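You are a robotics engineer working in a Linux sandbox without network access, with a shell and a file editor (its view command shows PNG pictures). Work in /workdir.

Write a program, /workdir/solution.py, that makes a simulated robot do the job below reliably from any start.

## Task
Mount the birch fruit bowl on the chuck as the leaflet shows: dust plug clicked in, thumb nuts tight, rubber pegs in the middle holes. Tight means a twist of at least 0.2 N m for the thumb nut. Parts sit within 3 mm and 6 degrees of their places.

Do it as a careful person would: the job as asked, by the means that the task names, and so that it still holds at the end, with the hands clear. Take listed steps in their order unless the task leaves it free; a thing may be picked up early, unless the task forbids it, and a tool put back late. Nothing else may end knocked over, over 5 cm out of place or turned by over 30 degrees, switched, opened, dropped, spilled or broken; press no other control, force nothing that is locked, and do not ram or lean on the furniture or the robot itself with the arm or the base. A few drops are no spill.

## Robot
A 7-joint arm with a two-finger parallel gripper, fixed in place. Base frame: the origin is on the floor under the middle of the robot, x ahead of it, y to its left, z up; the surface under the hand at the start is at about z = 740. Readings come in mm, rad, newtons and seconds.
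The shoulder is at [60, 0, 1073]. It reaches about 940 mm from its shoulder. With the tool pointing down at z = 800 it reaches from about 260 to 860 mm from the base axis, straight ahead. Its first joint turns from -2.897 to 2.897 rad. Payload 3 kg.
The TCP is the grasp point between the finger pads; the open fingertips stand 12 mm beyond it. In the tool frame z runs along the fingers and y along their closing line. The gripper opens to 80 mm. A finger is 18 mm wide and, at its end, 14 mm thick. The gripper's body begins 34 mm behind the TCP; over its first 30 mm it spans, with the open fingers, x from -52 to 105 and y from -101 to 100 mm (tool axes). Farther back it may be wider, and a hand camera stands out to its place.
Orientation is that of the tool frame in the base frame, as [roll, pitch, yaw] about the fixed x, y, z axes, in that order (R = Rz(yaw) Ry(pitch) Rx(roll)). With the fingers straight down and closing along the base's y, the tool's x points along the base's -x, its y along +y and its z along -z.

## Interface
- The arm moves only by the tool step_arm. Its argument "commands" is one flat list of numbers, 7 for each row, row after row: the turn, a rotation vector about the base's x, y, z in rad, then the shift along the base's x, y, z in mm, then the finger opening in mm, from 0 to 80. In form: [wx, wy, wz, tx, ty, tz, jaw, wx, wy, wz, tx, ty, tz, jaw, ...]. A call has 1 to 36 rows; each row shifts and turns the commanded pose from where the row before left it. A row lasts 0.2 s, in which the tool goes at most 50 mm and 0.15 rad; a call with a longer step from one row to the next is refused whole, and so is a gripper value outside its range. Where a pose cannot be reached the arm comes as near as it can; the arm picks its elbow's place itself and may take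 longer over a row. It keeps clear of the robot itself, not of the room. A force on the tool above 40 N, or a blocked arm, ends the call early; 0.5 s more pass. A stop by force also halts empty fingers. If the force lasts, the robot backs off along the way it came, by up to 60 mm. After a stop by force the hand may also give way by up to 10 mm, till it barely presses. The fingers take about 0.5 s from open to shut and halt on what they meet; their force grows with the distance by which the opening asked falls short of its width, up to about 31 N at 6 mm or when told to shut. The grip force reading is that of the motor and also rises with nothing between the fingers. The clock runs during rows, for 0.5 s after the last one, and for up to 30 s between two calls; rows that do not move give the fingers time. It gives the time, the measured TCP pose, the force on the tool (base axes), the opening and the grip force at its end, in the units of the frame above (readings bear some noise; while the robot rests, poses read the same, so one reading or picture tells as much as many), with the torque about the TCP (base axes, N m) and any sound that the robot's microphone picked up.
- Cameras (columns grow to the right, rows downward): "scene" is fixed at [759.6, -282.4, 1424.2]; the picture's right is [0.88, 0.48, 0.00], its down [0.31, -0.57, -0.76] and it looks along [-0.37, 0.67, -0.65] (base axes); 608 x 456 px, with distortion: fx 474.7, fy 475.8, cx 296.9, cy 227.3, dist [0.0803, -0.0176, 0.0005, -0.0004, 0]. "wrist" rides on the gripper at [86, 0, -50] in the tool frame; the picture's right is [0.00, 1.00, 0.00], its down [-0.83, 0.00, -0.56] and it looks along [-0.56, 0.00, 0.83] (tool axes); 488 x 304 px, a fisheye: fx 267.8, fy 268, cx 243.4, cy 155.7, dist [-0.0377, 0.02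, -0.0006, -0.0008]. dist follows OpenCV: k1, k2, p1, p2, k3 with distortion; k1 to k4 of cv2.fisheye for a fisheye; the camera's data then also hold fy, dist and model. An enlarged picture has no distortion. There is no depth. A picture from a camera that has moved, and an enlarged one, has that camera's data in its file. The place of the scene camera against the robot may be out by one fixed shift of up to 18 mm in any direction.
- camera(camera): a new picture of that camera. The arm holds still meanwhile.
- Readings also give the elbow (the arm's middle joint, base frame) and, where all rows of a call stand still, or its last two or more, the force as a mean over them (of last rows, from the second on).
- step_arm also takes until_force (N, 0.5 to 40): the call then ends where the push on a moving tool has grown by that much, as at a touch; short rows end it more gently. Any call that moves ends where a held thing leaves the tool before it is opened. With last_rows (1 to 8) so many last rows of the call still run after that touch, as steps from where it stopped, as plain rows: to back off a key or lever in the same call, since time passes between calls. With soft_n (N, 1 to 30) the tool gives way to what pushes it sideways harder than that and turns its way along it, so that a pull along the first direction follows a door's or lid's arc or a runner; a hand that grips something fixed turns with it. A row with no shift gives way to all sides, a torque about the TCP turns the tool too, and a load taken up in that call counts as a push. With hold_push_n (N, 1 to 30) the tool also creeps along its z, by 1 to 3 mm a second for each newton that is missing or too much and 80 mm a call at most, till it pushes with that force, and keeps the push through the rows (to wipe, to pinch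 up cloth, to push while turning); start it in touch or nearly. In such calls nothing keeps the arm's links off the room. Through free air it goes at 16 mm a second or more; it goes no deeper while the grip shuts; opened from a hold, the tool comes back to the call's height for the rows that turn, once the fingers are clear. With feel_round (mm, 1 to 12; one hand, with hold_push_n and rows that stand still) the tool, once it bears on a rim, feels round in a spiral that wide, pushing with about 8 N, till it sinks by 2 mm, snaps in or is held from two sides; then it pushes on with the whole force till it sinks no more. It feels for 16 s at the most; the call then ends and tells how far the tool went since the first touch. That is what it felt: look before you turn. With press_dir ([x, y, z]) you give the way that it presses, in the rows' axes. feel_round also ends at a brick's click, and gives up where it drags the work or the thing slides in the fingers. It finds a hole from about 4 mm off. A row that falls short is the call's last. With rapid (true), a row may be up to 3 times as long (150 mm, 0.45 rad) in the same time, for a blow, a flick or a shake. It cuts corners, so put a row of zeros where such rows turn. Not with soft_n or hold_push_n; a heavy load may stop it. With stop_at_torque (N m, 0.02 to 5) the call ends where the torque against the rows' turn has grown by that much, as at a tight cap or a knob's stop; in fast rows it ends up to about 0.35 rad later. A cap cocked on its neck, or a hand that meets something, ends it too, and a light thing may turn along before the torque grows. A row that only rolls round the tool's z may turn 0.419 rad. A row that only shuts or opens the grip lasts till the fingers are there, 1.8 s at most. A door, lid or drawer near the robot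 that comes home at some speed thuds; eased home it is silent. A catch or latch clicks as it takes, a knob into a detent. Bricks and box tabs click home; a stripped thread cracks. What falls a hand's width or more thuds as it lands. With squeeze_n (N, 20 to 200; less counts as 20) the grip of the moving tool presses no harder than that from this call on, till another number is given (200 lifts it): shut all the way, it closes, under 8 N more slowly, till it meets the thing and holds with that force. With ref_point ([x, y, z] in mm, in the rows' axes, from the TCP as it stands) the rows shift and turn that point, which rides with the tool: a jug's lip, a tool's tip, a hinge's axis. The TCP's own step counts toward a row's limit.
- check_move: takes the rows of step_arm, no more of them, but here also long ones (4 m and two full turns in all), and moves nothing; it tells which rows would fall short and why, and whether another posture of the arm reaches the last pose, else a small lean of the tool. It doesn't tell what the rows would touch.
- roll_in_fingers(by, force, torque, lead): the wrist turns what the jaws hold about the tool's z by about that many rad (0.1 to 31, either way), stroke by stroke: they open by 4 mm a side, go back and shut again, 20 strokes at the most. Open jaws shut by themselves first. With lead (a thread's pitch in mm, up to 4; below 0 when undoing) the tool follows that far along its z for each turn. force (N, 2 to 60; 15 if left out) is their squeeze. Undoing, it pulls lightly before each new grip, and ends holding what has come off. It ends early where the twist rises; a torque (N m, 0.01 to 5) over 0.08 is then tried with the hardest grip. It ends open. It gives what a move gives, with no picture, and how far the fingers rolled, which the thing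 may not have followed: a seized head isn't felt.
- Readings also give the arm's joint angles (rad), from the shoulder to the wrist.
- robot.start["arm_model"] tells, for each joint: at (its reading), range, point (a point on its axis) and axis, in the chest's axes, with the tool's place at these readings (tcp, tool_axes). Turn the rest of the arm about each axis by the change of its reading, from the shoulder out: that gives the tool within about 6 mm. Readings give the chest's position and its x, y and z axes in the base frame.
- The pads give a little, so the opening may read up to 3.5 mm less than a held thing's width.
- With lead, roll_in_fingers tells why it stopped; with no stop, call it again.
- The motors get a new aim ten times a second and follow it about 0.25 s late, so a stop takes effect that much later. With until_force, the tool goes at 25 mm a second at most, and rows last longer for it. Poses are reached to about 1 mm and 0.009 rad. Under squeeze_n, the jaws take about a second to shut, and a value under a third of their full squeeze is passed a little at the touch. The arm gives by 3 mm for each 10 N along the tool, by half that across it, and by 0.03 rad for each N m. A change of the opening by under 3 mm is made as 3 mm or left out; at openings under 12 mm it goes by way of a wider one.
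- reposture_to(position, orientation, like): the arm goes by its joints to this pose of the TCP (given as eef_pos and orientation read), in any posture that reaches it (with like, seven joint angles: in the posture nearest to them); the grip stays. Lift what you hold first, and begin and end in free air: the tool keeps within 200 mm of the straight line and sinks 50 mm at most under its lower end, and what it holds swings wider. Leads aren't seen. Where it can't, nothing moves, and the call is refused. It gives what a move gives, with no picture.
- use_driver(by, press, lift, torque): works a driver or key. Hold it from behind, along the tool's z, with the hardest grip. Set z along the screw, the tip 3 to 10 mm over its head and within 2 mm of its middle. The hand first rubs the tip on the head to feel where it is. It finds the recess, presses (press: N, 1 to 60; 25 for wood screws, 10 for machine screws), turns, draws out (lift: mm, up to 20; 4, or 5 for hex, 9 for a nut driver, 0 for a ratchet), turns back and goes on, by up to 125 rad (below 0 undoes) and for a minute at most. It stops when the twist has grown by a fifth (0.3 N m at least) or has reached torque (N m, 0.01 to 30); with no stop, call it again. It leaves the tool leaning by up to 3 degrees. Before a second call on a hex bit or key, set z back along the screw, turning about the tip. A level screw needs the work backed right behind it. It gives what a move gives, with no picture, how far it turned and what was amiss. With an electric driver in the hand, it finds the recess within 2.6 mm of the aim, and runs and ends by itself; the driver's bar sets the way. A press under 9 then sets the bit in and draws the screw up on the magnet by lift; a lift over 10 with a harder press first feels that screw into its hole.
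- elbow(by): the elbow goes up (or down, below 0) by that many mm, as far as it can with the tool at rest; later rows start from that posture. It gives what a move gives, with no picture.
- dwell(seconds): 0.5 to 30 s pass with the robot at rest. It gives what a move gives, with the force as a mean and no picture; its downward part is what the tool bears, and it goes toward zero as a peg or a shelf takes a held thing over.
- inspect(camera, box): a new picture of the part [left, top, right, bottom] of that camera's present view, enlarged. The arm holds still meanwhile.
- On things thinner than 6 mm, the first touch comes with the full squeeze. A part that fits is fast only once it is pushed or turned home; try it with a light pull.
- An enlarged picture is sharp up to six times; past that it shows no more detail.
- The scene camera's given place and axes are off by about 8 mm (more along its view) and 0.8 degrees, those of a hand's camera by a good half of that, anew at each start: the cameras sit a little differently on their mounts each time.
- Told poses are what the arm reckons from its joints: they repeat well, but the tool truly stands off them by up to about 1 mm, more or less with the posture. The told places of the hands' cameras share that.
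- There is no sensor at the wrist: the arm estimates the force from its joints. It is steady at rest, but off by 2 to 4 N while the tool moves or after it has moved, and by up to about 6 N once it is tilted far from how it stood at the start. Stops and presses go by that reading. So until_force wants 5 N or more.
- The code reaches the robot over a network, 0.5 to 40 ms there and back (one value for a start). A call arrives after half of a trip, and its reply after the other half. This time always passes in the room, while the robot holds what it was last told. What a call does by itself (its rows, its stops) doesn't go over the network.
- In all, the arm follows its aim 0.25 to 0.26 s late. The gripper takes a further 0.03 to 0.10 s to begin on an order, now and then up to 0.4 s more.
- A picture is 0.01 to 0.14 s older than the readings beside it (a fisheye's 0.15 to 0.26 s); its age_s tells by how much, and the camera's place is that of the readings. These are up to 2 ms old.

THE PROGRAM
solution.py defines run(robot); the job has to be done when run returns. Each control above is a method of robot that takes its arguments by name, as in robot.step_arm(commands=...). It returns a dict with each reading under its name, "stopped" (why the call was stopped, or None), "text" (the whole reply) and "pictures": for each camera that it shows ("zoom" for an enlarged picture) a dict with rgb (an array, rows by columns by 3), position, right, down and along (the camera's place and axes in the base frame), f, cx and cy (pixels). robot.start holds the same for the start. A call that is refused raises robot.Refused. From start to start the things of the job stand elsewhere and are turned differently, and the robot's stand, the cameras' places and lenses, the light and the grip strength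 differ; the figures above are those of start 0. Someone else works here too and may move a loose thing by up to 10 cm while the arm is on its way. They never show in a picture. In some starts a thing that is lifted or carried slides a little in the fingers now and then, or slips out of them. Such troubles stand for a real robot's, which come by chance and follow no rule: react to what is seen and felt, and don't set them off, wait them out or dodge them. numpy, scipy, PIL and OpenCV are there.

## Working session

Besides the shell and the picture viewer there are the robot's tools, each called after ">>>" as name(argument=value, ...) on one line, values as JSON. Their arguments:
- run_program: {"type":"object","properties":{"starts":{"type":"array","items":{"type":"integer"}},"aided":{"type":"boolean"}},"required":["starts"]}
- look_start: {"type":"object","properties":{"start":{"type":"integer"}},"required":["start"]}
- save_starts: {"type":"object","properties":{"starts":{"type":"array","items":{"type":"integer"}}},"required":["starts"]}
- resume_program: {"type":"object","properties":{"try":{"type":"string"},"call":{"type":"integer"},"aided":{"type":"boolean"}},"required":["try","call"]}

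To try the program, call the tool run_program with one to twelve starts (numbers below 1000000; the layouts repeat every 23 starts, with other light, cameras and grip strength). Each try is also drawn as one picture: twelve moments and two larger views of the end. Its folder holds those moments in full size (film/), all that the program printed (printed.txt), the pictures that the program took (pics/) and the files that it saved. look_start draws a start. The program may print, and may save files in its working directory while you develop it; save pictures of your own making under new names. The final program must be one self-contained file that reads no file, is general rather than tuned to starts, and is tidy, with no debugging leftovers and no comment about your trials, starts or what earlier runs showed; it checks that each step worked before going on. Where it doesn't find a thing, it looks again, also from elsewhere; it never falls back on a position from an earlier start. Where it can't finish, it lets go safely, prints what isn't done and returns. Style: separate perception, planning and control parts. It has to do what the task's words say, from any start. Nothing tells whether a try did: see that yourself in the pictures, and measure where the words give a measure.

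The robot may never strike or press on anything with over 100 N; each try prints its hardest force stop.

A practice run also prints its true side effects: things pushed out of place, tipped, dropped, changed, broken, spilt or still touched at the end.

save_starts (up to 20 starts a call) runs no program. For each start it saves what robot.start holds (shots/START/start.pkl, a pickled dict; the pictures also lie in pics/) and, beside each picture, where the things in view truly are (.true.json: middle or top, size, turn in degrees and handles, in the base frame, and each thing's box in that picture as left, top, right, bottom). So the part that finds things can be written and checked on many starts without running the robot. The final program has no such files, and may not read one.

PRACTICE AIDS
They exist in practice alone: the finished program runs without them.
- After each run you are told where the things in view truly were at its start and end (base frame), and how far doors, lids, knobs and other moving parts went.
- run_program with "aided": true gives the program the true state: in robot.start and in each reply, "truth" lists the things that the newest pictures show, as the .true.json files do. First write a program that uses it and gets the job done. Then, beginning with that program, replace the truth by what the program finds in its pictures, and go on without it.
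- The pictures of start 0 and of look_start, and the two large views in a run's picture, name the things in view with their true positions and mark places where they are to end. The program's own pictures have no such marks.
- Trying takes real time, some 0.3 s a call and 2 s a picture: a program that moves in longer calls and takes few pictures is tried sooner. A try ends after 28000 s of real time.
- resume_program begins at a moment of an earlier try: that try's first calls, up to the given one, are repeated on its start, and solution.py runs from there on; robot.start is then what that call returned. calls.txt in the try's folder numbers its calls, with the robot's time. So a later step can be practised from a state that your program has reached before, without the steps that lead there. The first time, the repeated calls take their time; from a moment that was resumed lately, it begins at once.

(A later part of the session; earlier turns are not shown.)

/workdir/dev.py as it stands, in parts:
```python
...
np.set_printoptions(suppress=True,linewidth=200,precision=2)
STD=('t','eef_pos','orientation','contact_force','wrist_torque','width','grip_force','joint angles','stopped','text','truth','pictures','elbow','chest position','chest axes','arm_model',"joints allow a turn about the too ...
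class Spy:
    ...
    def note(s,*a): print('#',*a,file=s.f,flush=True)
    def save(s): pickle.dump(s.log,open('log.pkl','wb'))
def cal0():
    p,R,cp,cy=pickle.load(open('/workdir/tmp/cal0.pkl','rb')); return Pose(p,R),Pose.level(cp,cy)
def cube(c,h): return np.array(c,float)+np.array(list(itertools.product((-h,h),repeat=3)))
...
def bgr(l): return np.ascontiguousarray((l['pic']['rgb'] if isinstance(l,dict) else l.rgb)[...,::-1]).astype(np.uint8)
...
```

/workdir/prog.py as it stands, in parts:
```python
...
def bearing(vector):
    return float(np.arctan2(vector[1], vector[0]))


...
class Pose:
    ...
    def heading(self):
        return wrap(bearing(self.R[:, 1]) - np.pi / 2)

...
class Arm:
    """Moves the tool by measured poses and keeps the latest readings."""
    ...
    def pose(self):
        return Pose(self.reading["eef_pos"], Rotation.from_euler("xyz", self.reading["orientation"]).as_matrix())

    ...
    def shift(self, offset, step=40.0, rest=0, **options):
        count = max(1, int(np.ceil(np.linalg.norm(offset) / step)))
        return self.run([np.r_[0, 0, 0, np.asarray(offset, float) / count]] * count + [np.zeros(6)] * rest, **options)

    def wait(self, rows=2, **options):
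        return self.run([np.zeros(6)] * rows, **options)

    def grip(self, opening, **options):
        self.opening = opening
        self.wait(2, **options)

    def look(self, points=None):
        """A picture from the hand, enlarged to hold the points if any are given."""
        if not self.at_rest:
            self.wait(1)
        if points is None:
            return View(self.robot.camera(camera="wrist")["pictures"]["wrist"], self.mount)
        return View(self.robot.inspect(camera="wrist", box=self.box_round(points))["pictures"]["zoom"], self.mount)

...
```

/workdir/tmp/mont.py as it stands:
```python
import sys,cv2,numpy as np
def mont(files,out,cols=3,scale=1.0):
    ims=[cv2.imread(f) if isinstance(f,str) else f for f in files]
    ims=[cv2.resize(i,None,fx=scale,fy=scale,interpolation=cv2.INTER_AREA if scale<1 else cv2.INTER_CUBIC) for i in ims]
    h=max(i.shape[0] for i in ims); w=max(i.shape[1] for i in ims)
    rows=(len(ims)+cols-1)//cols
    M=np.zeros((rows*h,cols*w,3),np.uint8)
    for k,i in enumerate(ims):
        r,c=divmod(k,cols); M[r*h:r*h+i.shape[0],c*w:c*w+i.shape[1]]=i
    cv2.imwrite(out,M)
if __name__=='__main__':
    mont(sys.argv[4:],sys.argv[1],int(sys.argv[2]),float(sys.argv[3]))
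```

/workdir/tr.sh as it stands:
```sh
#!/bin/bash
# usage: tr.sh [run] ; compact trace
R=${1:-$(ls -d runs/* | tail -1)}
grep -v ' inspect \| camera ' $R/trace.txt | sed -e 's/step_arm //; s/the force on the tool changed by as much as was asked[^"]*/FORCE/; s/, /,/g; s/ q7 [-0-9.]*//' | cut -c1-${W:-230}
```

```bash
cd /workdir; W=300 ./tr.sh; python - <<'E'
from dev import *
import glob
L=pickle.load(open(sorted(glob.glob('runs/*'))[-1]+'/log.pkl','rb'))
L=[l for l in L if l['pic']['rgb'].shape[0]>400]
print([(l['n'],l['tag']) for l in L])
mont([cv2.resize(bgr(l),(300,300)) for l in L],'tmp/m.png',5)
E
```

```text
2 9r d=[0.0,0.0,0.0] j=33  -> t 80.3 [386.5,452.4,862.1] [3.14,-0.004,0.854] F [-1.0,0.0,1.6] T [-0.05,-0.26,0.01] w 33.4 0.1 
3 2r d=[0.0,0.0,0.0] j=0  -> t 81.4 [386.3,452.9,862.2] [3.14,-0.002,0.843] F [-0.8,-0.4,1.3] T [-0.05,-0.29,0.11] w 24.3 30.6 ['mean force: [-0.91,-0.35,1.43]']
4 12r d=[0.0,0.0,-0.7] j=0 {'stop_at_torque': 0.3} -> t 84.4 [385.8,452.7,861.4] [-3.136,0.0,2.522] F [-4.9,-3.0,1.7] T [-0.05,-0.27,-0.06] w 24.7 31.5 
5 13r d=[0.0,0.0,0.0] j=33  -> t 88.2 [386.6,452.9,861.7] [3.136,0.007,0.85] F [-1.7,-0.4,0.3] T [0.02,-0.32,-0.1] w 32.7 0.0 
# [([386.0,453.0,848.0],68.0)]
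7 2r d=[0.0,0.0,0.0] j=0  -> t 89.3 [386.8,453.0,861.5] [3.136,0.007,0.85] F [-1.5,-0.6,0.1] T [0.07,-0.26,-0.04] w 24.3 31.0 ['mean force: [-1.59,-0.53,-0.01]']
8 12r d=[0.0,0.0,-0.7] j=0 {'stop_at_torque': 0.3} -> t 93.1 [385.7,452.9,860.6] [-3.133,0.007,2.522] F [-3.5,-3.4,2.8] T [0.11,-0.14,-0.12] w 24.3 31.1 
9 13r d=[0.0,0.0,0.0] j=33  -> t 96.8 [386.6,452.1,859.8] [3.133,0.003,0.855] F [-1.7,-0.2,1.7] T [0.04,-0.25,-0.1] w 33.4 0.1 
10 2r d=[0.0,0.0,0.0] j=0  -> t 97.9 [386.3,452.6,859.9] [3.133,0.003,0.847] F [-1.7,0.0,1.5] T [0.05,-0.29,-0.06] w 24.7 31.3 ['mean force: [-1.68,-0.37,1.47]']
11 12r d=[0.0,0.0,-0.7] j=0 {'stop_at_torque': 0.3} -> t 101.6 [385.8,452.8,859.0] [-3.135,0.012,2.52] F [-3.4,-2.2,1.4] T [-0.04,-0.22,0.01] w 24.7 30.5 
12 13r d=[0.0,0.0,0.0] j=33  -> t 104.7 [386.7,452.7,858.4] [3.126,0.005,0.852] F [-0.7,0.0,0.7] T [-0.08,-0.16,-0.02] w 32.7 0.0 
13 2r d=[0.0,0.0,0.0] j=0  -> t 105.8 [386.3,453.1,858.4] [3.126,0.005,0.843] F [-1.6,0.2,1.2] T [-0.09,-0.26,0.02] w 24.3 30.8 ['mean force: [-1.73,0.3,1.27]']
14 12r d=[0.0,0.0,-0.7] j=0 {'stop_at_torque': 0.3} -> t 108.7 [386.0,452.8,857.6] [-3.129,0.016,2.52] F [-3.2,-2.2,0.1] T [0.07,-0.23,0.09] w 24.7 30.7 
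15 13r d=[0.0,0.0,0.0] j=33  -> t 112.0 [385.9,452.7,858.0] [3.121,0.012,0.85] F [-1.8,0.2,1.8] T [-0.03,-0.29,-0.05] w 32.7 0.1 
# [([386.0,453.0,846.0],-4.0)]
17 2r d=[0.0,0.0,0.0] j=0  -> t 113.1 [386.3,452.6,857.8] [3.119,0.012,0.846] F [-1.8,0.8,1.0] T [-0.05,-0.3,0.03] w 24.7 31.4 ['mean force: [-1.83,0.71,1.02]']
18 12r d=[0.0,0.0,-0.7] j=0 {'stop_at_torque': 0.3} -> t 116.0 [386.0,452.6,856.9] [-3.124,0.021,2.525] F [-2.6,-1.0,1.7] T [0.15,-0.26,-0.09] w 24.7 31.3 
19 13r d=[0.0,0.0,0.0] j=33  -> t 119.3 [386.3,452.8,856.1] [3.118,0.018,0.85] F [-1.5,0.1,0.6] T [-0.02,-0.24,0.0] w 32.7 0.0 
20 2r d=[0.0,0.0,0.0] j=0  -> t 120.4 [386.3,452.8,856.2] [3.119,0.017,0.846] F [-1.4,-0.1,1.1] T [0.0,-0.22,-0.01] w 25.1 31.1 ['mean force: [-1.43,-0.08,1.01]']
21 12r d=[0.0,0.0,-0.7] j=0 {'stop_at_torque': 0.3} -> t 123.3 [385.9,452.6,855.6] [-3.121,0.014,2.526] F [-3.4,-1.6,1.7] T [-0.16,-0.11,-0.07] w 25.1 31.0 
22 13r d=[0.0,0.0,0.0] j=33  -> t 126.6 [385.7,452.7,855.4] [3.119,0.024,0.857] F [-1.4,0.3,0.8] T [0.07,-0.25,-0.03] w 33.1 0.1 
23 2r d=[0.0,0.0,0.0] j=0  -> t 127.7 [386.1,452.6,855.4] [3.119,0.025,0.845] F [-2.0,1.1,0.9] T [0.01,-0.32,0.02] w 25.1 30.7 ['mean force: [-1.9,0.78,0.77]']
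24 12r d=[0.0,0.0,-0.7] j=0 {'stop_at_torque': 0.3} -> t 130.6 [386.0,452.6,854.9] [-3.112,0.017,2.531] F [-1.9,-0.4,2.9] T [-0.05,-0.1,0.1] w 25.1 30.4 
25 13r d=[0.0,0.0,0.0] j=33  -> t 134.1 [387.0,453.1,855.4] [3.122,0.03,0.857] F [-1.2,1.0,3.8] T [0.05,-0.16,-0.06] w 33.1 0.3 
26 2r d=[0.0,0.0,0.0] j=0  -> t 135.2 [386.5,453.3,855.4] [3.126,0.028,0.85] F [0.4,2.2,3.8] T [0.01,-0.2,-0.04] w 24.7 31.3 ['mean force: [0.2,1.6,3.77]']
27 12r d=[0.0,0.0,-0.7] j=0 {'stop_at_torque': 0.3} -> t 138.9 [385.5,452.9,854.7] [-3.115,0.009,2.529] F [-6.7,-0.8,7.5] T [0.08,-0.43,0.02] w 24.7 31.0 
28 13r d=[0.0,0.0,0.0] j=33  -> t 142.7 [386.6,453.7,855.2] [3.131,0.028,0.857] F [-1.2,0.8,5.9] T [0.19,-0.29,-0.09] w 32.7 0.2 
# [([386.0,453.0,843.0],22.0)]
30 2r d=[0.0,0.0,0.0] j=0  -> t 143.8 [386.7,453.2,855.2] [3.133,0.026,0.855] F [-1.3,0.1,6.3] T [0.16,-0.33,-0.01] w 24.3 30.8 ['mean force: [-1.4,0.0,6.32]']
31 12r d=[0.0,0.0,-0.7] j=0 {'stop_at_torque': 0.3} -> t 145.2 [388.4,451.5,853.4] [3.115,0.003,-0.436] F [-0.7,0.0,0.6] T [0.15,-0.37,0.01] w 24.7 30.7 ['stopped in row 5: the torque grew by the amount asked; the commanded pose is now the measured one']
# [([386.0,453.0,843.0],-17.0)]
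33 3r d=[0.0,0.0,0.0] j=0  -> t 146.3 [388.4,451.5,853.4] [3.115,0.003,-0.438] F [0.6,-0.6,0.2] T [0.12,-0.35,-0.01] w 24.7 30.9 ['mean force: [0.54,-0.64,0.22]']
34 4r d=[0.0,0.0,0.0] j=0  -> t 147.7 [388.3,451.3,853.4] [3.115,0.004,-0.515] F [-0.8,-1.9,-0.1] T [0.18,-0.43,0.08] w 24.7 30.9 ['mean force: [-0.95,-3.1,0.83]']
35 4r d=[0.0,0.0,0.0] j=0  -> t 148.9 [387.9,451.4,853.4] [3.115,0.003,-0.597] F [-2.0,-3.5,2.3] T [0.02,-0.29,0.03] w 24.7 30.8 ['mean force: [-1.96,-3.41,2.19]']
# [([386.0,453.0,842.0],-24.0)]
37 4r d=[0.0,0.0,0.0] j=0  -> t 150.3 [387.7,451.3,853.8] [3.116,-0.004,-0.669] F [-0.1,-4.3,2.1] T [0.27,-0.51,0.18] w 24.7 31.2 ['mean force: [-0.04,-4.52,2.72]']
38 4r d=[0.0,0.0,0.0] j=0  -> t 151.6 [387.7,451.0,854.2] [3.107,-0.002,-0.756] F [-1.0,-4.5,4.1] T [-0.13,-0.11,0.04] w 24.7 30.8 ['mean force: [-1.01,-4.55,4.18]']
# [([386.0,453.0,842.0],-30.0)]
40 4r d=[0.0,0.0,0.0] j=0  -> t 152.9 [387.6,450.9,854.3] [3.108,-0.002,-0.834] F [-1.5,-3.8,4.5] T [-0.02,-0.12,0.02] w 24.7 31.4 ['mean force: [-1.47,-3.82,4.49]']
41 4r d=[0.0,0.0,0.0] j=0  -> t 154.2 [387.5,450.7,854.3] [3.108,-0.009,-0.911] F [-0.8,-6.3,3.4] T [0.08,-0.27,0.34] w 24.7 31.0 ['mean force: [-0.72,-5.97,3.37]']
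# [([386.0,453.0,842.0],-38.0)]
43 4r d=[0.0,0.0,0.0] j=0  -> t 155.5 [387.8,450.2,854.3] [3.108,-0.01,-0.99] F [-1.1,-7.3,4.4] T [0.02,-0.2,0.24] w 24.3 30.8 ['mean force: [-0.91,-7.41,4.38]']
44 4r d=[0.0,0.0,0.0] j=0  -> t 156.8 [387.4,450.4,854.5] [3.112,-0.012,-1.079] F [-2.2,-8.7,4.9] T [0.16,-0.43,0.1] w 24.7 31.4 ['mean force: [-2.0,-8.99,5.2]']
# [([386.0,453.0,842.0],-42.0)]
47 2r d=[0.0,0.0,0.0] j=33  -> t 158.3 [387.3,450.5,854.5] [3.112,-0.012,-1.079] F [-1.5,-0.4,1.2] T [0.06,-0.27,-0.04] w 32.7 0.1 ['mean force: [-1.32,-0.8,1.18]']
# [([386.0,453.0,842.0],-42.0)]
49 4r d=[0.0,0.0,100.0] j=33  -> t 159.8 [387.3,452.0,953.8] [3.112,-0.012,-1.079] F [-1.6,0.7,0.5] T [-0.1,-0.27,-0.01] w 32.7 0.0 
50 16r d=[255.7,-325.0,-138.8] j=32  -> t 163.5 [642.4,127.8,814.7] [-3.138,-0.005,-2.356] F [-2.7,-0.2,1.7] T [0.05,-0.42,0.0] w 32.7 0.0 
# [642.68 128.32 755.  ] 1.0
52 1r d=[0.3,0.5,-24.7] j=32  -> t 164.2 [643.0,128.1,791.0] [-3.138,-0.003,-2.356] F [-2.0,-0.2,1.4] T [-0.03,-0.2,0.04] w 32.7 0.1 
53 4r d=[-0.3,0.2,-21.0] j=32 {'until_force': 8} -> t 165.8 [642.7,128.6,768.5] [-3.138,-0.005,-2.356] F [-1.5,0.7,1.4] T [-0.03,-0.25,0.1] w 32.7 0.1 
55 2r d=[0.0,0.0,0.0] j=0  -> t 166.9 [643.1,128.2,768.9] [-3.138,-0.005,-2.356] F [0.0,-0.8,2.0] T [-0.06,-0.26,0.11] w 16.0 30.9 ['mean force: [-0.56,-0.28,1.77]']
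# G [ 0.15  0.43 13.9 ]
57 6r d=[0.0,0.0,6.0] j=0  -> t 168.6 [643.1,128.3,774.7] [-3.138,-0.005,-2.356] F [-0.9,0.6,0.4] T [-0.11,-0.26,-0.07] w 16.0 30.7 ['mean force: [-0.67,0.39,0.33]']
58 7r d=[0.0,0.0,10.0] j=0  -> t 170.5 [642.4,128.6,784.9] [-3.138,-0.005,-2.356] F [-1.2,1.6,0.0] T [-0.16,-0.26,-0.11] w 16.0 31.0 ['mean force: [-1.29,1.52,0.01]']
59 5r d=[0.0,0.0,150.0] j=0  -> t 172.0 [642.5,127.9,935.1] [-3.138,-0.005,-2.356] F [-1.5,0.6,0.8] T [-0.09,-0.33,-0.04] w 16.0 31.0 
61 16r d=[-314.8,365.1,-72.1] j=0  -> t 175.7 [327.4,494.2,863.2] [3.141,-0.003,-2.356] F [-2.2,-0.4,1.9] T [0.08,-0.37,-0.1] w 16.0 30.5 
# inhand [ 0.32  0.1  13.15] 0.014126772094558789 0.8662790697674418
63 1r d=[0.3,-1.2,-5.2] j=0  -> t 176.4 [328.3,493.1,858.1] [3.141,-0.003,-2.356] F [-2.0,-0.8,1.7] T [0.01,-0.3,0.05] w 16.0 31.0 
64 1r d=[-0.6,-0.1,-3.1] j=0  -> t 177.2 [327.2,492.4,854.9] [3.141,-0.003,-2.356] F [-0.9,-0.5,2.0] T [0.09,-0.16,0.07] w 16.0 31.0 
65 10r d=[0.0,0.0,-14.0] j=0 {'until_force': 7} -> t 178.9 [327.6,492.5,851.3] [3.141,-0.003,-2.356] F [-1.5,-0.4,2.0] T [0.04,-0.22,0.09] w 16.0 31.0 ["stopped in row 6: FORCE"]
66 3r d=[0.0,0.0,0.0] j=0  -> t 180.0 [327.5,492.5,851.4] [-3.14,-0.003,-2.356] F [-1.6,-0.4,1.6] T [0.04,-0.23,0.1] w 16.0 30.8 ['mean force: [-1.45,-0.39,1.55]']
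68 3r d=[0.0,0.0,0.0] j=0 {'hold_push_n': 12,'feel_round': 3} -> t 182.2 [328.8,492.4,843.8] [3.14,0.0,-2.355] F [-1.9,-1.0,2.9] T [0.04,-0.25,0.08] w 16.0 30.8 ['mean force: [-1.22,-1.67,7.91]','the tool went since the first touch: [0.1,-0.2,-5.8]','stopped in row 3: it sank and bears again,or is h
70 6r d=[0.0,0.0,0.0] j=0 {'hold_push_n': 22} -> t 183.9 [329.0,492.5,843.6] [3.138,0.004,-2.354] F [-5.3,-7.6,22.0] T [0.01,-0.14,0.07] w 16.0 31.4 ['mean force: [-4.91,-7.23,20.03]']
72 2r d=[0.0,0.0,0.0] j=32  -> t 185.5 [329.6,492.8,843.7] [3.14,0.0,-2.354] F [-1.5,-0.1,1.5] T [-0.07,-0.24,0.0] w 31.9 0.0 ['mean force: [-1.55,-0.3,1.81]']
73 2r d=[0.0,0.0,25.0] j=32  -> t 186.4 [329.0,492.8,860.2] [3.14,0.0,-2.354] F [-1.7,0.0,0.8] T [0.03,-0.25,-0.08] w 31.9 0.1 
75 3r d=[0.0,0.0,80.0] j=32  -> t 187.5 [328.9,492.3,940.1] [3.14,0.0,-2.356] F [-1.4,0.2,0.1] T [-0.03,-0.25,-0.04] w 31.9 0.0 
76 19r d=[347.1,-397.3,-125.1] j=32  -> t 191.8 [675.7,95.3,815.2] [3.138,0.0,-2.354] F [-1.8,-1.6,0.8] T [0.21,-0.33,0.09] w 31.9 0.2 
# [675.14  95.51 755.  ] 1.0
78 1r d=[-0.6,0.2,-25.2] j=32  -> t 192.5 [675.6,95.1,790.7] [3.14,0.0,-2.354] F [-1.4,-0.2,2.2] T [0.05,-0.29,-0.05] w 31.9 0.0 
79 4r d=[-0.5,0.4,-20.7] j=32 {'until_force': 8} -> t 194.1 [674.4,95.6,769.4] [3.138,0.0,-2.354] F [-1.8,-1.8,2.0] T [0.08,-0.35,0.13] w 31.9 0.0 
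81 2r d=[0.0,0.0,0.0] j=0  -> t 195.2 [674.8,95.1,769.7] [3.14,0.0,-2.356] F [-0.4,-3.4,2.3] T [0.13,-0.37,0.06] w 16.0 30.7 ['mean force: [-0.91,-2.93,2.22]']
# G [-0.53  0.03 14.7 ]
83 6r d=[0.0,0.0,6.0] j=0  -> t 196.9 [675.1,95.4,775.7] [3.138,0.0,-2.355] F [-2.1,-2.0,0.6] T [0.12,-0.33,-0.1] w 16.0 31.0 ['mean force: [-2.1,-2.1,0.59]']
84 7r d=[0.0,0.0,10.0] j=0  -> t 198.8 [675.0,95.5,785.6] [3.138,0.0,-2.355] F [-3.3,-0.8,0.0] T [0.07,-0.43,-0.12] w 16.0 30.7 ['mean force: [-3.2,-0.81,0.06]']
85 5r d=[0.0,0.0,150.0] j=0  -> t 200.3 [674.5,95.2,936.1] [3.131,-0.002,-2.355] F [-2.9,-0.4,0.5] T [-0.01,-0.38,-0.05] w 16.0 31.6 
87 15r d=[-347.5,318.3,-73.1] j=0  -> t 203.8 [326.9,413.7,862.0] [3.135,0.0,-2.358] F [-1.5,-0.7,0.9] T [0.09,-0.27,0.02] w 16.0 30.7 
# inhand [-0.91  0.42 13.77] 0.01935276767403147 0.8197674418604651
89 1r d=[0.1,-0.2,-4.0] j=0  -> t 204.5 [327.2,414.0,858.2] [3.136,0.0,-2.356] F [-1.6,-1.1,0.6] T [0.14,-0.3,0.08] w 16.0 30.6 
90 1r d=[-0.2,-0.5,-3.2] j=0  -> t 205.2 [327.4,413.1,855.2] [3.135,0.0,-2.358] F [-2.3,-0.1,0.2] T [0.02,-0.4,0.06] w 16.0 30.8 
91 10r d=[0.0,0.0,-14.0] j=0 {'until_force': 7} -> t 207.1 [327.7,412.6,850.8] [3.135,0.0,-2.358] F [-2.3,-0.6,1.4] T [0.04,-0.34,0.11] w 16.0 31.2 ["stopped in row 7: FORCE"]
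92 3r d=[0.0,0.0,0.0] j=0  -> t 208.2 [327.7,412.7,850.8] [3.136,0.0,-2.358] F [-2.6,-0.3,0.8] T [0.03,-0.35,0.11] w 16.0 31.5 ['mean force: [-2.4,-0.5,1.06]']
94 3r d=[0.0,0.0,0.0] j=0 {'hold_push_n': 12,'feel_round': 3} -> t 210.8 [328.1,412.5,844.4] [3.128,0.0,-2.356] F [-1.5,0.6,0.9] T [-0.1,-0.42,0.16] w 16.0 30.8 ['mean force: [-1.75,-1.75,8.06]','the tool went since the first touch: [0.4,-0.3,-6.2]','stopped in row 3: it sank and bears again,or is h
96 6r d=[0.0,0.0,0.0] j=0 {'hold_push_n': 22} -> t 212.5 [328.1,412.5,844.4] [3.129,0.003,-2.356] F [-6.0,-5.6,21.0] T [-0.14,-0.26,0.09] w 16.0 30.9 ['mean force: [-5.94,-5.32,19.73]']
98 2r d=[0.0,0.0,0.0] j=32  -> t 214.6 [328.2,412.6,844.4] [3.128,0.0,-2.357] F [-2.5,-0.3,0.6] T [0.01,-0.35,0.14] w 31.9 0.1 ['mean force: [-2.44,-0.29,0.66]']
99 2r d=[0.0,0.0,25.0] j=32  -> t 215.5 [328.1,412.7,860.7] [3.128,0.0,-2.357] F [-1.8,-0.5,0.3] T [0.03,-0.29,-0.05] w 31.9 0.1 
101 3r d=[0.0,0.0,80.0] j=32  -> t 216.6 [328.0,412.0,940.9] [3.128,0.0,-2.357] F [-1.2,-0.8,1.5] T [0.07,-0.21,-0.08] w 31.9 0.0 
[(46, ''), (51, 'peg'), (54, 'peg'), (56, 'peg'), (60, 'peg'), (62, 'held peg'), (67, 'held peg'), (69, 'held peg'), (71, 'held peg'), (74, 'held peg'), (77, 'peg'), (80, 'peg'), (82, 'peg'), (86, 'peg'), (88, 'held peg'), (93, 'held peg'), (95, 'held peg'), (97, 'held peg'), (100, 'held peg')]
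```

View /workdir/tmp/m.png

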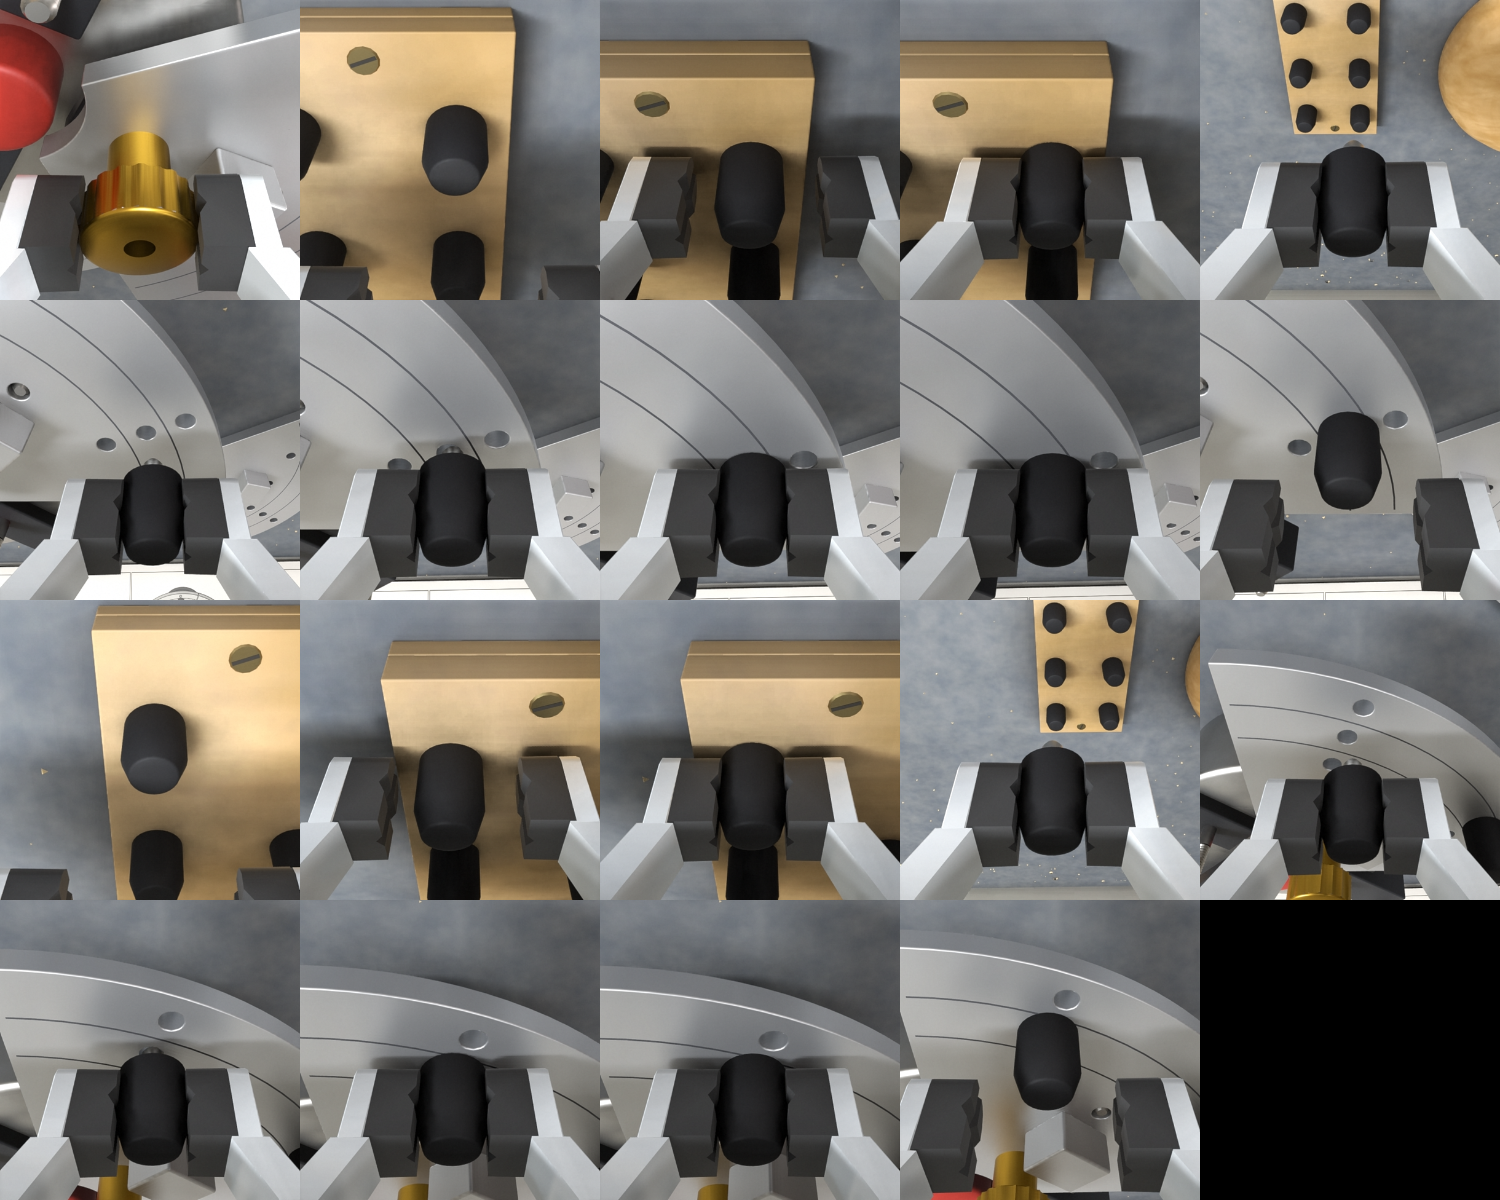

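```bash
cd /workdir
cat > solution.py <<'E'
import sys; sys.path.insert(0,'/workdir')
from dev import *
def rows(n,ang,dz,jaw,xy=(0,0)): return [0,0,-ang/n,xy[0]/n,xy[1]/n,dz/n,jaw]*n
def run(robot):
    s=Spy(robot); a=Arm(s); a.mount,C=cal0(); a.opening=0
    try:
        def call(c,**k): a.reading=s.step_arm(commands=[float(x) for x in c],**k); return a.reading
        def truth():
            r=s.camera(camera='wrist'); s.note([(t['centre'],t['yaw']) for t in r.get('truth',[]) if 'nut' in t['name'] and t['centre'][2]>800])
        call(rows(1,0,0,33)+rows(8,-3.2,0,33))
        for k in range(11):
            r=call(rows(1,0,0,0)+rows(12,4.6,-0.5,0),stop_at_torque=0.2)
            if r['stopped']: break
            call(rows(1,0,0,33)+rows(12,-4.6,0,33))
        truth(); a.wait(3)
        for k in range(12):
            call(rows(2,0.1,0,0)+rows(3,0,0,0))
            truth()
        a.look(cube(a.pose([0,0,20]),22))
        call(rows(1,0,0,33)+rows(6,-2,0,33)); truth()
        for k in range(3):
            call(rows(1,0,0,0)+rows(2,0,0,0)); call(rows(16,0.8,0,0),stop_at_torque=0.3); a.wait(3); truth(); a.grip(33)
    finally: s.save()
E
```

```text
(no output)
```

>>> resume_program(try="011_start0", call=67, aided=true)

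```text
start 0: the program ran to its end; ended at 183 s after 63 calls; force stops 0; side effects: none; picture: runs/014_start0/film.png
truly, at the start (base frame, mm): jaw plate middle [215.0, 478.0, 750.0], turned 142.0 degrees; jaw plate middle [372.0, 646.0, 750.0], turned 118.0 degrees; jaw plate middle [245.0, 802.0, 750.0], turned -105.0 degrees; jaw plate middle [80.0, 637.0, 750.0], turned -83.0 degrees; rubber peg middle [643.0, 127.0, 761.0], turned -45.0 degrees; rubber peg middle [676.0, 95.0, 761.0], turned -45.0 degrees; rubber peg middle [679.0, 163.0, 761.0], turned -45.0 degrees; rubber peg middle [711.0, 130.0, 761.0], turned -45.0 degrees; rubber peg middle [714.0, 198.0, 761.0], turned -45.0 degrees; rubber peg middle [747.0, 165.0, 761.0], turned -45.0 degrees; rubber peg middle [750.0, 233.0, 761.0], turned -45.0 degrees; rubber peg middle [782.0, 201.0, 761.0], turned -45.0 degrees; birch fruit bowl middle [607.0, 319.0, 772.0], turned -24.0 degrees; dust plug middle [306.0, 394.0, 753.0], turned -93.0 degrees; thumb nut middle [368.0, 302.0, 752.0], turned -28.0 degrees; thumb nut middle [405.0, 209.0, 752.0], turned -158.0 degrees
truly, at the end (base frame, mm): jaw plate middle [215.0, 478.0, 750.0], turned 142.0 degrees; jaw plate middle [372.0, 646.0, 750.0], turned 118.0 degrees; jaw plate middle [245.0, 802.0, 750.0], turned -105.0 degrees; jaw plate middle [353.0, 453.0, 832.0], turned -180.0 degrees; rubber peg middle [643.0, 127.0, 761.0], turned -45.0 degrees; rubber peg middle [676.0, 95.0, 761.0], turned -45.0 degrees; rubber peg middle [679.0, 163.0, 761.0], turned -45.0 degrees; rubber peg middle [711.0, 130.0, 761.0], turned -45.0 degrees; rubber peg middle [714.0, 198.0, 761.0], turned -45.0 degrees; rubber peg middle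 [747.0, 165.0, 761.0], turned -45.0 degrees; rubber peg middle [750.0, 233.0, 761.0], turned -45.0 degrees; rubber peg middle [782.0, 201.0, 761.0], turned -45.0 degrees; birch fruit bowl middle [607.0, 319.0, 772.0], turned -24.0 degrees; dust plug middle [424.0, 453.0, 820.0], turned -93.0 degrees; thumb nut middle [386.0, 453.0, 842.0], turned -31.0 degrees; thumb nut middle [405.0, 209.0, 752.0], turned -158.0 degrees
```

```bash
cd /workdir; W=260 ./tr.sh | sed "s/\['mean force[^]]*\]'/[/" | tail -52
```

```text
11 13r d=[0.0,0.0,-0.5] j=0 {'stop_at_torque': 0.2} -> t 117.6 [385.5,453.0,862.0] [-3.139,-0.002,2.524] F [-5.6,-2.4,0.9] T [0.02,-0.39,-0.02] w 24.3 30.6 
12 13r d=[0.0,0.0,0.0] j=33  -> t 121.0 [386.7,452.6,862.7] [3.138,0.002,0.855] F [-1.4,-0.4,1.1] T [0.03,-0.22,-0.04] w 32.7 0.0 
13 13r d=[0.0,0.0,-0.5] j=0 {'stop_at_torque': 0.2} -> t 124.7 [385.8,452.7,861.6] [3.14,-0.005,2.526] F [-3.5,-2.8,0.1] T [0.11,-0.36,-0.17] w 24.7 31.1 
14 13r d=[0.0,0.0,0.0] j=33  -> t 128.0 [386.9,453.2,862.6] [3.14,-0.004,0.852] F [-1.2,-0.9,1.4] T [0.08,-0.18,-0.08] w 32.7 0.1 
15 13r d=[0.0,0.0,-0.5] j=0 {'stop_at_torque': 0.2} -> t 132.9 [385.5,453.0,861.9] [-3.14,-0.001,2.522] F [-4.0,-3.1,1.1] T [0.11,-0.31,-0.14] w 24.3 31.0 
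16 13r d=[0.0,0.0,0.0] j=33  -> t 136.4 [386.0,453.2,862.5] [3.138,0.0,0.854] F [-1.9,-0.2,0.6] T [0.06,-0.37,0.02] w 33.4 0.1 
17 13r d=[0.0,0.0,-0.5] j=0 {'stop_at_torque': 0.2} -> t 139.7 [385.7,452.8,862.0] [3.138,-0.003,2.526] F [-4.0,-1.8,0.6] T [0.07,-0.22,-0.03] w 24.3 30.1 
18 13r d=[0.0,0.0,0.0] j=33  -> t 143.0 [386.4,453.4,862.7] [3.138,0.004,0.852] F [-1.8,-0.6,1.5] T [0.05,-0.28,-0.06] w 33.4 0.1 
19 13r d=[0.0,0.0,-0.5] j=0 {'stop_at_torque': 0.2} -> t 144.6 [386.3,452.4,862.1] [3.138,-0.004,-0.021] F [-2.0,0.1,0.4] T [-0.18,-0.18,-0.01] w 24.3 30.9 ['stopped in row 5: the torque grew by the amount asked; the commanded pose is now the measured one']
# [([386.0,453.0,843.0],-17.0)]
21 3r d=[0.0,0.0,0.0] j=0  -> t 145.7 [386.3,452.4,862.2] [3.138,-0.004,-0.021] F [-3.4,0.7,0.6] T [-0.22,-0.17,-0.04] w 24.3 30.7 []
22 5r d=[0.0,0.0,0.0] j=0  -> t 147.2 [386.3,452.4,862.2] [3.138,-0.003,-0.119] F [-1.2,0.9,1.0] T [-0.35,-0.17,-0.11] w 24.3 30.7 []
# [([386.0,453.0,842.0],-22.0)]
24 5r d=[0.0,0.0,0.0] j=0  -> t 148.7 [386.2,452.4,862.2] [3.138,-0.004,-0.216] F [-1.2,-0.7,1.2] T [0.03,-0.18,0.16] w 24.3 30.6 []
# [([386.0,453.0,842.0],-26.0)]
26 5r d=[0.0,0.0,0.0] j=0  -> t 150.2 [386.5,452.3,862.2] [3.138,-0.004,-0.314] F [-1.7,-1.0,2.0] T [0.15,-0.35,0.22] w 24.3 30.5 []
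# [([386.0,453.0,842.0],-28.0)]
28 5r d=[0.0,0.0,0.0] j=0  -> t 151.7 [386.1,452.4,862.1] [3.136,-0.001,-0.412] F [-4.9,-3.0,2.3] T [-0.01,-0.32,0.26] w 24.3 30.8 []
# [([386.0,453.0,842.0],-30.0)]
30 5r d=[0.0,0.0,0.0] j=0  -> t 153.2 [386.8,452.0,862.1] [-3.14,-0.007,-0.517] F [-0.1,0.5,0.7] T [0.23,-0.3,0.03] w 24.3 31.0 []
# [([386.0,453.0,842.0],-30.0)]
32 5r d=[0.0,0.0,0.0] j=0  -> t 154.7 [386.3,452.3,862.2] [3.14,-0.004,-0.618] F [-1.5,0.7,0.3] T [0.09,-0.21,0.01] w 24.3 31.3 []
# [([386.0,453.0,842.0],-30.0)]
34 5r d=[0.0,0.0,0.0] j=0  -> t 156.3 [386.5,452.1,862.1] [3.14,-0.004,-0.718] F [-2.2,-0.2,2.8] T [-0.16,-0.23,-0.06] w 24.3 31.2 []
# [([386.0,453.0,842.0],-30.0)]
36 5r d=[0.0,0.0,0.0] j=0  -> t 157.8 [386.1,452.4,862.1] [3.14,-0.004,-0.815] F [-1.7,-0.2,1.5] T [-0.08,-0.06,0.07] w 24.3 30.7 []
# [([386.0,453.0,842.0],-30.0)]
38 5r d=[0.0,0.0,0.0] j=0  -> t 159.3 [386.5,451.9,862.1] [3.138,-0.003,-0.913] F [-1.4,-0.6,0.3] T [-0.12,-0.1,0.03] w 23.9 31.3 []
# [([386.0,453.0,842.0],-30.0)]
40 5r d=[0.0,0.0,0.0] j=0  -> t 160.8 [386.1,452.5,862.1] [3.14,-0.004,-1.014] F [-1.3,-0.3,0.1] T [0.17,-0.42,0.04] w 23.9 30.9 []
# [([386.0,453.0,842.0],-31.0)]
42 5r d=[0.0,0.0,0.0] j=0  -> t 162.3 [386.3,452.1,862.1] [3.14,-0.004,-1.115] F [-1.4,-1.4,0.6] T [-0.01,-0.09,0.09] w 24.3 31.0 []
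# [([386.0,453.0,842.0],-31.0)]
44 5r d=[0.0,0.0,0.0] j=0  -> t 163.8 [386.1,452.8,862.1] [3.14,-0.004,-1.213] F [-1.4,0.5,0.6] T [-0.04,-0.22,0.05] w 24.3 30.4 []
# [([386.0,453.0,842.0],-31.0)]
47 7r d=[0.0,0.0,0.0] j=33  -> t 165.9 [386.4,452.5,862.6] [3.137,-0.004,0.785] F [-2.9,1.0,0.5] T [-0.06,-0.45,-0.13] w 33.4 0.1 
# [([386.0,453.0,842.0],-31.0)]
49 3r d=[0.0,0.0,0.0] j=0  -> t 167.2 [386.4,452.6,862.5] [3.136,-0.004,0.782] F [-4.0,1.5,0.8] T [-0.19,-0.61,-0.09] w 24.3 31.1 []
50 16r d=[0.0,0.0,0.0] j=0 {'stop_at_torque': 0.3} -> t 168.1 [386.4,452.6,862.5] [3.138,-0.003,0.756] F [-2.3,0.5,1.5] T [-0.05,-0.41,-0.15] w 24.3 31.2 ['stopped in row 2: the torque grew by the amount asked; the commanded pose is now the measured one']
51 3r d=[0.0,0.0,0.0] j=0  -> t 169.2 [386.4,452.6,862.6] [3.138,-0.003,0.759] F [-2.0,-0.4,1.7] T [0.13,-0.24,0.07] w 24.3 30.3 []
# [([386.0,453.0,842.0],-31.0)]
53 2r d=[0.0,0.0,0.0] j=33  -> t 170.3 [386.4,452.6,862.5] [3.138,-0.002,0.761] F [-1.9,-0.4,1.6] T [0.0,-0.36,-0.05] w 33.1 0.1 []
54 3r d=[0.0,0.0,0.0] j=0  -> t 171.6 [386.4,452.6,862.6] [3.138,-0.002,0.761] F [-2.1,-0.4,1.6] T [-0.08,-0.42,-0.12] w 24.3 31.4 []
55 16r d=[0.0,0.0,0.0] j=0 {'stop_at_torque': 0.3} -> t 172.5 [386.5,452.7,862.6] [3.14,-0.002,0.733] F [-1.1,-0.4,1.2] T [0.15,-0.13,-0.09] w 23.9 30.5 ['stopped in row 2: the torque grew by the amount asked; the commanded pose is now the measured one']
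56 3r d=[0.0,0.0,0.0] j=33  -> t 173.8 [386.5,452.6,862.6] [3.14,-0.002,0.735] F [-1.0,-0.8,1.2] T [0.01,-0.23,0.0] w 33.1 0.1 []
# [([386.0,453.0,842.0],-31.0)]
58 2r d=[0.0,0.0,0.0] j=33  -> t 174.7 [386.5,452.6,862.6] [3.14,-0.002,0.735] F [-1.0,-0.9,1.0] T [0.03,-0.23,0.0] w 33.1 0.1 []
59 3r d=[0.0,0.0,0.0] j=0  -> t 176.0 [386.5,452.7,862.6] [3.14,-0.002,0.735] F [-1.2,-0.8,1.3] T [-0.11,-0.34,-0.03] w 23.9 31.2 []
60 16r d=[0.0,0.0,0.0] j=0 {'stop_at_torque': 0.3} -> t 180.5 [386.8,452.3,862.5] [-3.142,0.0,-0.054] F [-2.3,0.0,1.1] T [-0.03,-0.31,0.21] w 23.9 30.8 
61 3r d=[0.0,0.0,0.0] j=33  -> t 181.8 [386.8,452.3,862.6] [-3.142,0.0,-0.063] F [-2.3,0.3,1.1] T [-0.07,-0.29,0.0] w 33.1 0.0 []
# [([386.0,453.0,842.0],-31.0)]
63 2r d=[0.0,0.0,0.0] j=33  -> t 182.8 [386.8,452.3,862.5] [-3.142,0.0,-0.063] F [-2.3,0.2,1.1] T [-0.06,-0.29,0.01] w 33.1 0.1 []
```

```bash
cd /workdir && python - <<'E'
from dev import *
L=pickle.load(open('runs/014_start0/log.pkl','rb'))
for l in (L[0],L[5],L[-1]):
    print([t for t in (l['truth'] or []) if 'nut' in t['name'] or 'plug' in t['name']])
E
W=200 ./tr.sh | head -12; cat runs/014_start0/printed.txt | head
```

```text
[{'name': 'dust plug', 'centre': [424.0, 453.0, 820.0], 'size': [28.0, 28.0, 27.0], 'yaw': -93.0, 'tilt': 0, 'foot_top_z': [806.0, 833.0]}, {'name': 'thumb nut', 'centre': [386.0, 453.0, 848.0], 'size': [26.0, 26.0, 25.0], 'yaw': -28.0, 'tilt': 0, 'foot_top_z': [836.0, 861.0]}, {'name': 'thumb nut', 'centre': [405.0, 209.0, 752.0], 'size': [26.0, 26.0, 25.0], 'yaw': -158.0, 'tilt': 0, 'foot_top_z': [740.0, 765.0]}]
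[{'name': 'dust plug', 'centre': [424.0, 453.0, 820.0], 'size': [28.0, 28.0, 27.0], 'yaw': -93.0, 'tilt': 0, 'foot_top_z': [806.0, 833.0]}, {'name': 'thumb nut', 'centre': [386.0, 453.0, 842.0], 'size': [26.0, 26.0, 25.0], 'yaw': -30.0, 'tilt': 0, 'foot_top_z': [830.0, 855.0]}, {'name': 'thumb nut', 'centre': [405.0, 209.0, 752.0], 'size': [26.0, 26.0, 25.0], 'yaw': -158.0, 'tilt': 0, 'foot_top_z': [740.0, 765.0]}]
[{'name': 'dust plug', 'centre': [424.0, 453.0, 820.0], 'size': [28.0, 28.0, 27.0], 'yaw': -93.0, 'tilt': 0, 'foot_top_z': [806.0, 833.0]}, {'name': 'thumb nut', 'centre': [386.0, 453.0, 842.0], 'size': [26.0, 26.0, 25.0], 'yaw': -31.0, 'tilt': 0, 'foot_top_z': [830.0, 855.0]}, {'name': 'thumb nut', 'centre': [405.0, 209.0, 752.0], 'size': [26.0, 26.0, 25.0], 'yaw': -158.0, 'tilt': 0, 'foot_top_z': [740.0, 765.0]}]
2 9r d=[0.0,0.0,0.0] j=33  -> t 80.3 [386.7,452.4,862.1] [3.141,-0.002,0.85] F [-0.8,0.0,1.4] T [-0.07,-0.22,0.02] w 33.4 0.1 
3 13r d=[0.0,0.0,-0.5] j=0 {'stop_at_torque': 0.2} -> t 84.4 [385.9,452.6,861.4] [3.141,-0.002,2.529] F [-1.2,-0.7,2.0] T [0.16,-0.2,-0.02] w 24.3 31.4 
4 13r d=[0.0,0.0,0.0] j=33  -> t 87.5 [386.5,453.1,863.2] [3.14,-0.003,0.851] F [-1.6,-1.0,1.7] T [0.08,-0.25,-0.07] w 32.7 0.1 
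5 13r d=[0.0,0.0,-0.5] j=0 {'stop_at_torque': 0.2} -> t 92.8 [385.7,452.7,862.4] [-3.14,0.0,2.526] F [-3.9,-2.3,0.5] T [-0.04,-0.34,-0.08] w 24.3 31.0 
6 13r d=[0.0,0.0,0.0] j=33  -> t 96.2 [385.6,452.5,863.3] [3.14,-0.004,0.85] F [-1.5,-1.8,0.0] T [0.15,-0.28,-0.08] w 33.4 0.1 
7 13r d=[0.0,0.0,-0.5] j=0 {'stop_at_torque': 0.2} -> t 101.5 [385.9,452.5,862.8] [3.14,0.0,2.531] F [-1.6,0.5,1.2] T [-0.02,-0.24,-0.09] w 24.3 30.5 
8 13r d=[0.0,0.0,0.0] j=33  -> t 105.3 [386.2,452.3,862.7] [-3.141,-0.004,0.845] F [-1.3,-1.2,1.0] T [-0.02,-0.17,-0.03] w 32.7 0.1 
9 13r d=[0.0,0.0,-0.5] j=0 {'stop_at_torque': 0.2} -> t 109.4 [385.8,452.7,862.2] [-3.14,0.0,2.527] F [-3.2,-1.9,1.2] T [-0.03,-0.21,0.12] w 24.3 31.0 
10 13r d=[0.0,0.0,0.0] j=33  -> t 112.7 [387.0,452.8,862.7] [3.14,-0.004,0.852] F [-1.7,0.9,1.5] T [-0.19,-0.23,-0.09] w 32.7 0.1 
11 13r d=[0.0,0.0,-0.5] j=0 {'stop_at_torque': 0.2} -> t 117.6 [385.5,453.0,862.0] [-3.139,-0.002,2.524] F [-5.6,-2.4,0.9] T [0.02,-0.39,-0.02] w 24.3 30.6 
12 13r d=[0.0,0.0,0.0] j=33  -> t 121.0 [386.7,452.6,862.7] [3.138,0.002,0.855] F [-1.4,-0.4,1.1] T [0.03,-0.22,-0.04] w 32.7 0.0 
13 13r d=[0.0,0.0,-0.5] j=0 {'stop_at_torque': 0.2} -> t 124.7 [385.8,452.7,861.6] [3.14,-0.005,2.526] F [-3.5,-2.8,0.1] T [0.11,-0.36,-0.17] w 24.7 31.1 
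```

```bash
cd /workdir && sed -n 84,87p runs/014_start0/calls.txt; cat > solution.py <<'E'
import sys; sys.path.insert(0,'/workdir')
from dev import *
def rows(n,ang,dz,jaw,xy=(0,0)): return [0,0,-ang/n,xy[0]/n,xy[1]/n,dz/n,jaw]*n
def run(robot):
    s=Spy(robot); a=Arm(s); a.mount,C=cal0(); a.opening=33
    try:
        def call(c,**k): a.reading=s.step_arm(commands=[float(x) for x in c],**k); return a.reading
        def truth():
            r=s.camera(camera='wrist'); return [t['yaw'] for t in r.get('truth',[]) if 'nut' in t['name'] and t['centre'][2]>800]
        a.shift((0,0,857.5-a.pose.p[2]),step=3,rest=2); a.grip(0); y0=a.pose.yaw
        def rep(tag): print(tag,round(np.degrees(y0-a.pose.yaw),1),truth(),'Tz',a.reading['wrist_torque'][2],'w',a.width,a.reading['stopped'] and a.reading['stopped'][:25])
        rep('start')
        for k in range(24):
            call(rows(2,0.07,0,0)); rep('cw')
        for k in range(8):
            call(rows(2,-0.05,0,0)); rep('ccw')
        call(rows(4,-0.5,0,0)); rep('loose')
        for th in (0.1,0.15,0.2,0.25,0.3,0.35,0.4,0.5):
            call(rows(30,1.2 if th<0.3 else 0.6,0,0),stop_at_torque=th); rep(th)
        call(rows(6,-1.0,0,0)); rep('loose'); a.grip(33)
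        a.reading=s.roll_in_fingers(by=3,force=30,torque=0.25,lead=1.0); print(a.reading['text'].split('chest axes')[1],a.reading['stopped'],a.reading['t']); rep('roll')
    finally: s.save()
E
```

```text
84 139.7 s step_arm
85 143.0 s step_arm
86 144.6 s step_arm
87 144.6 s camera
```

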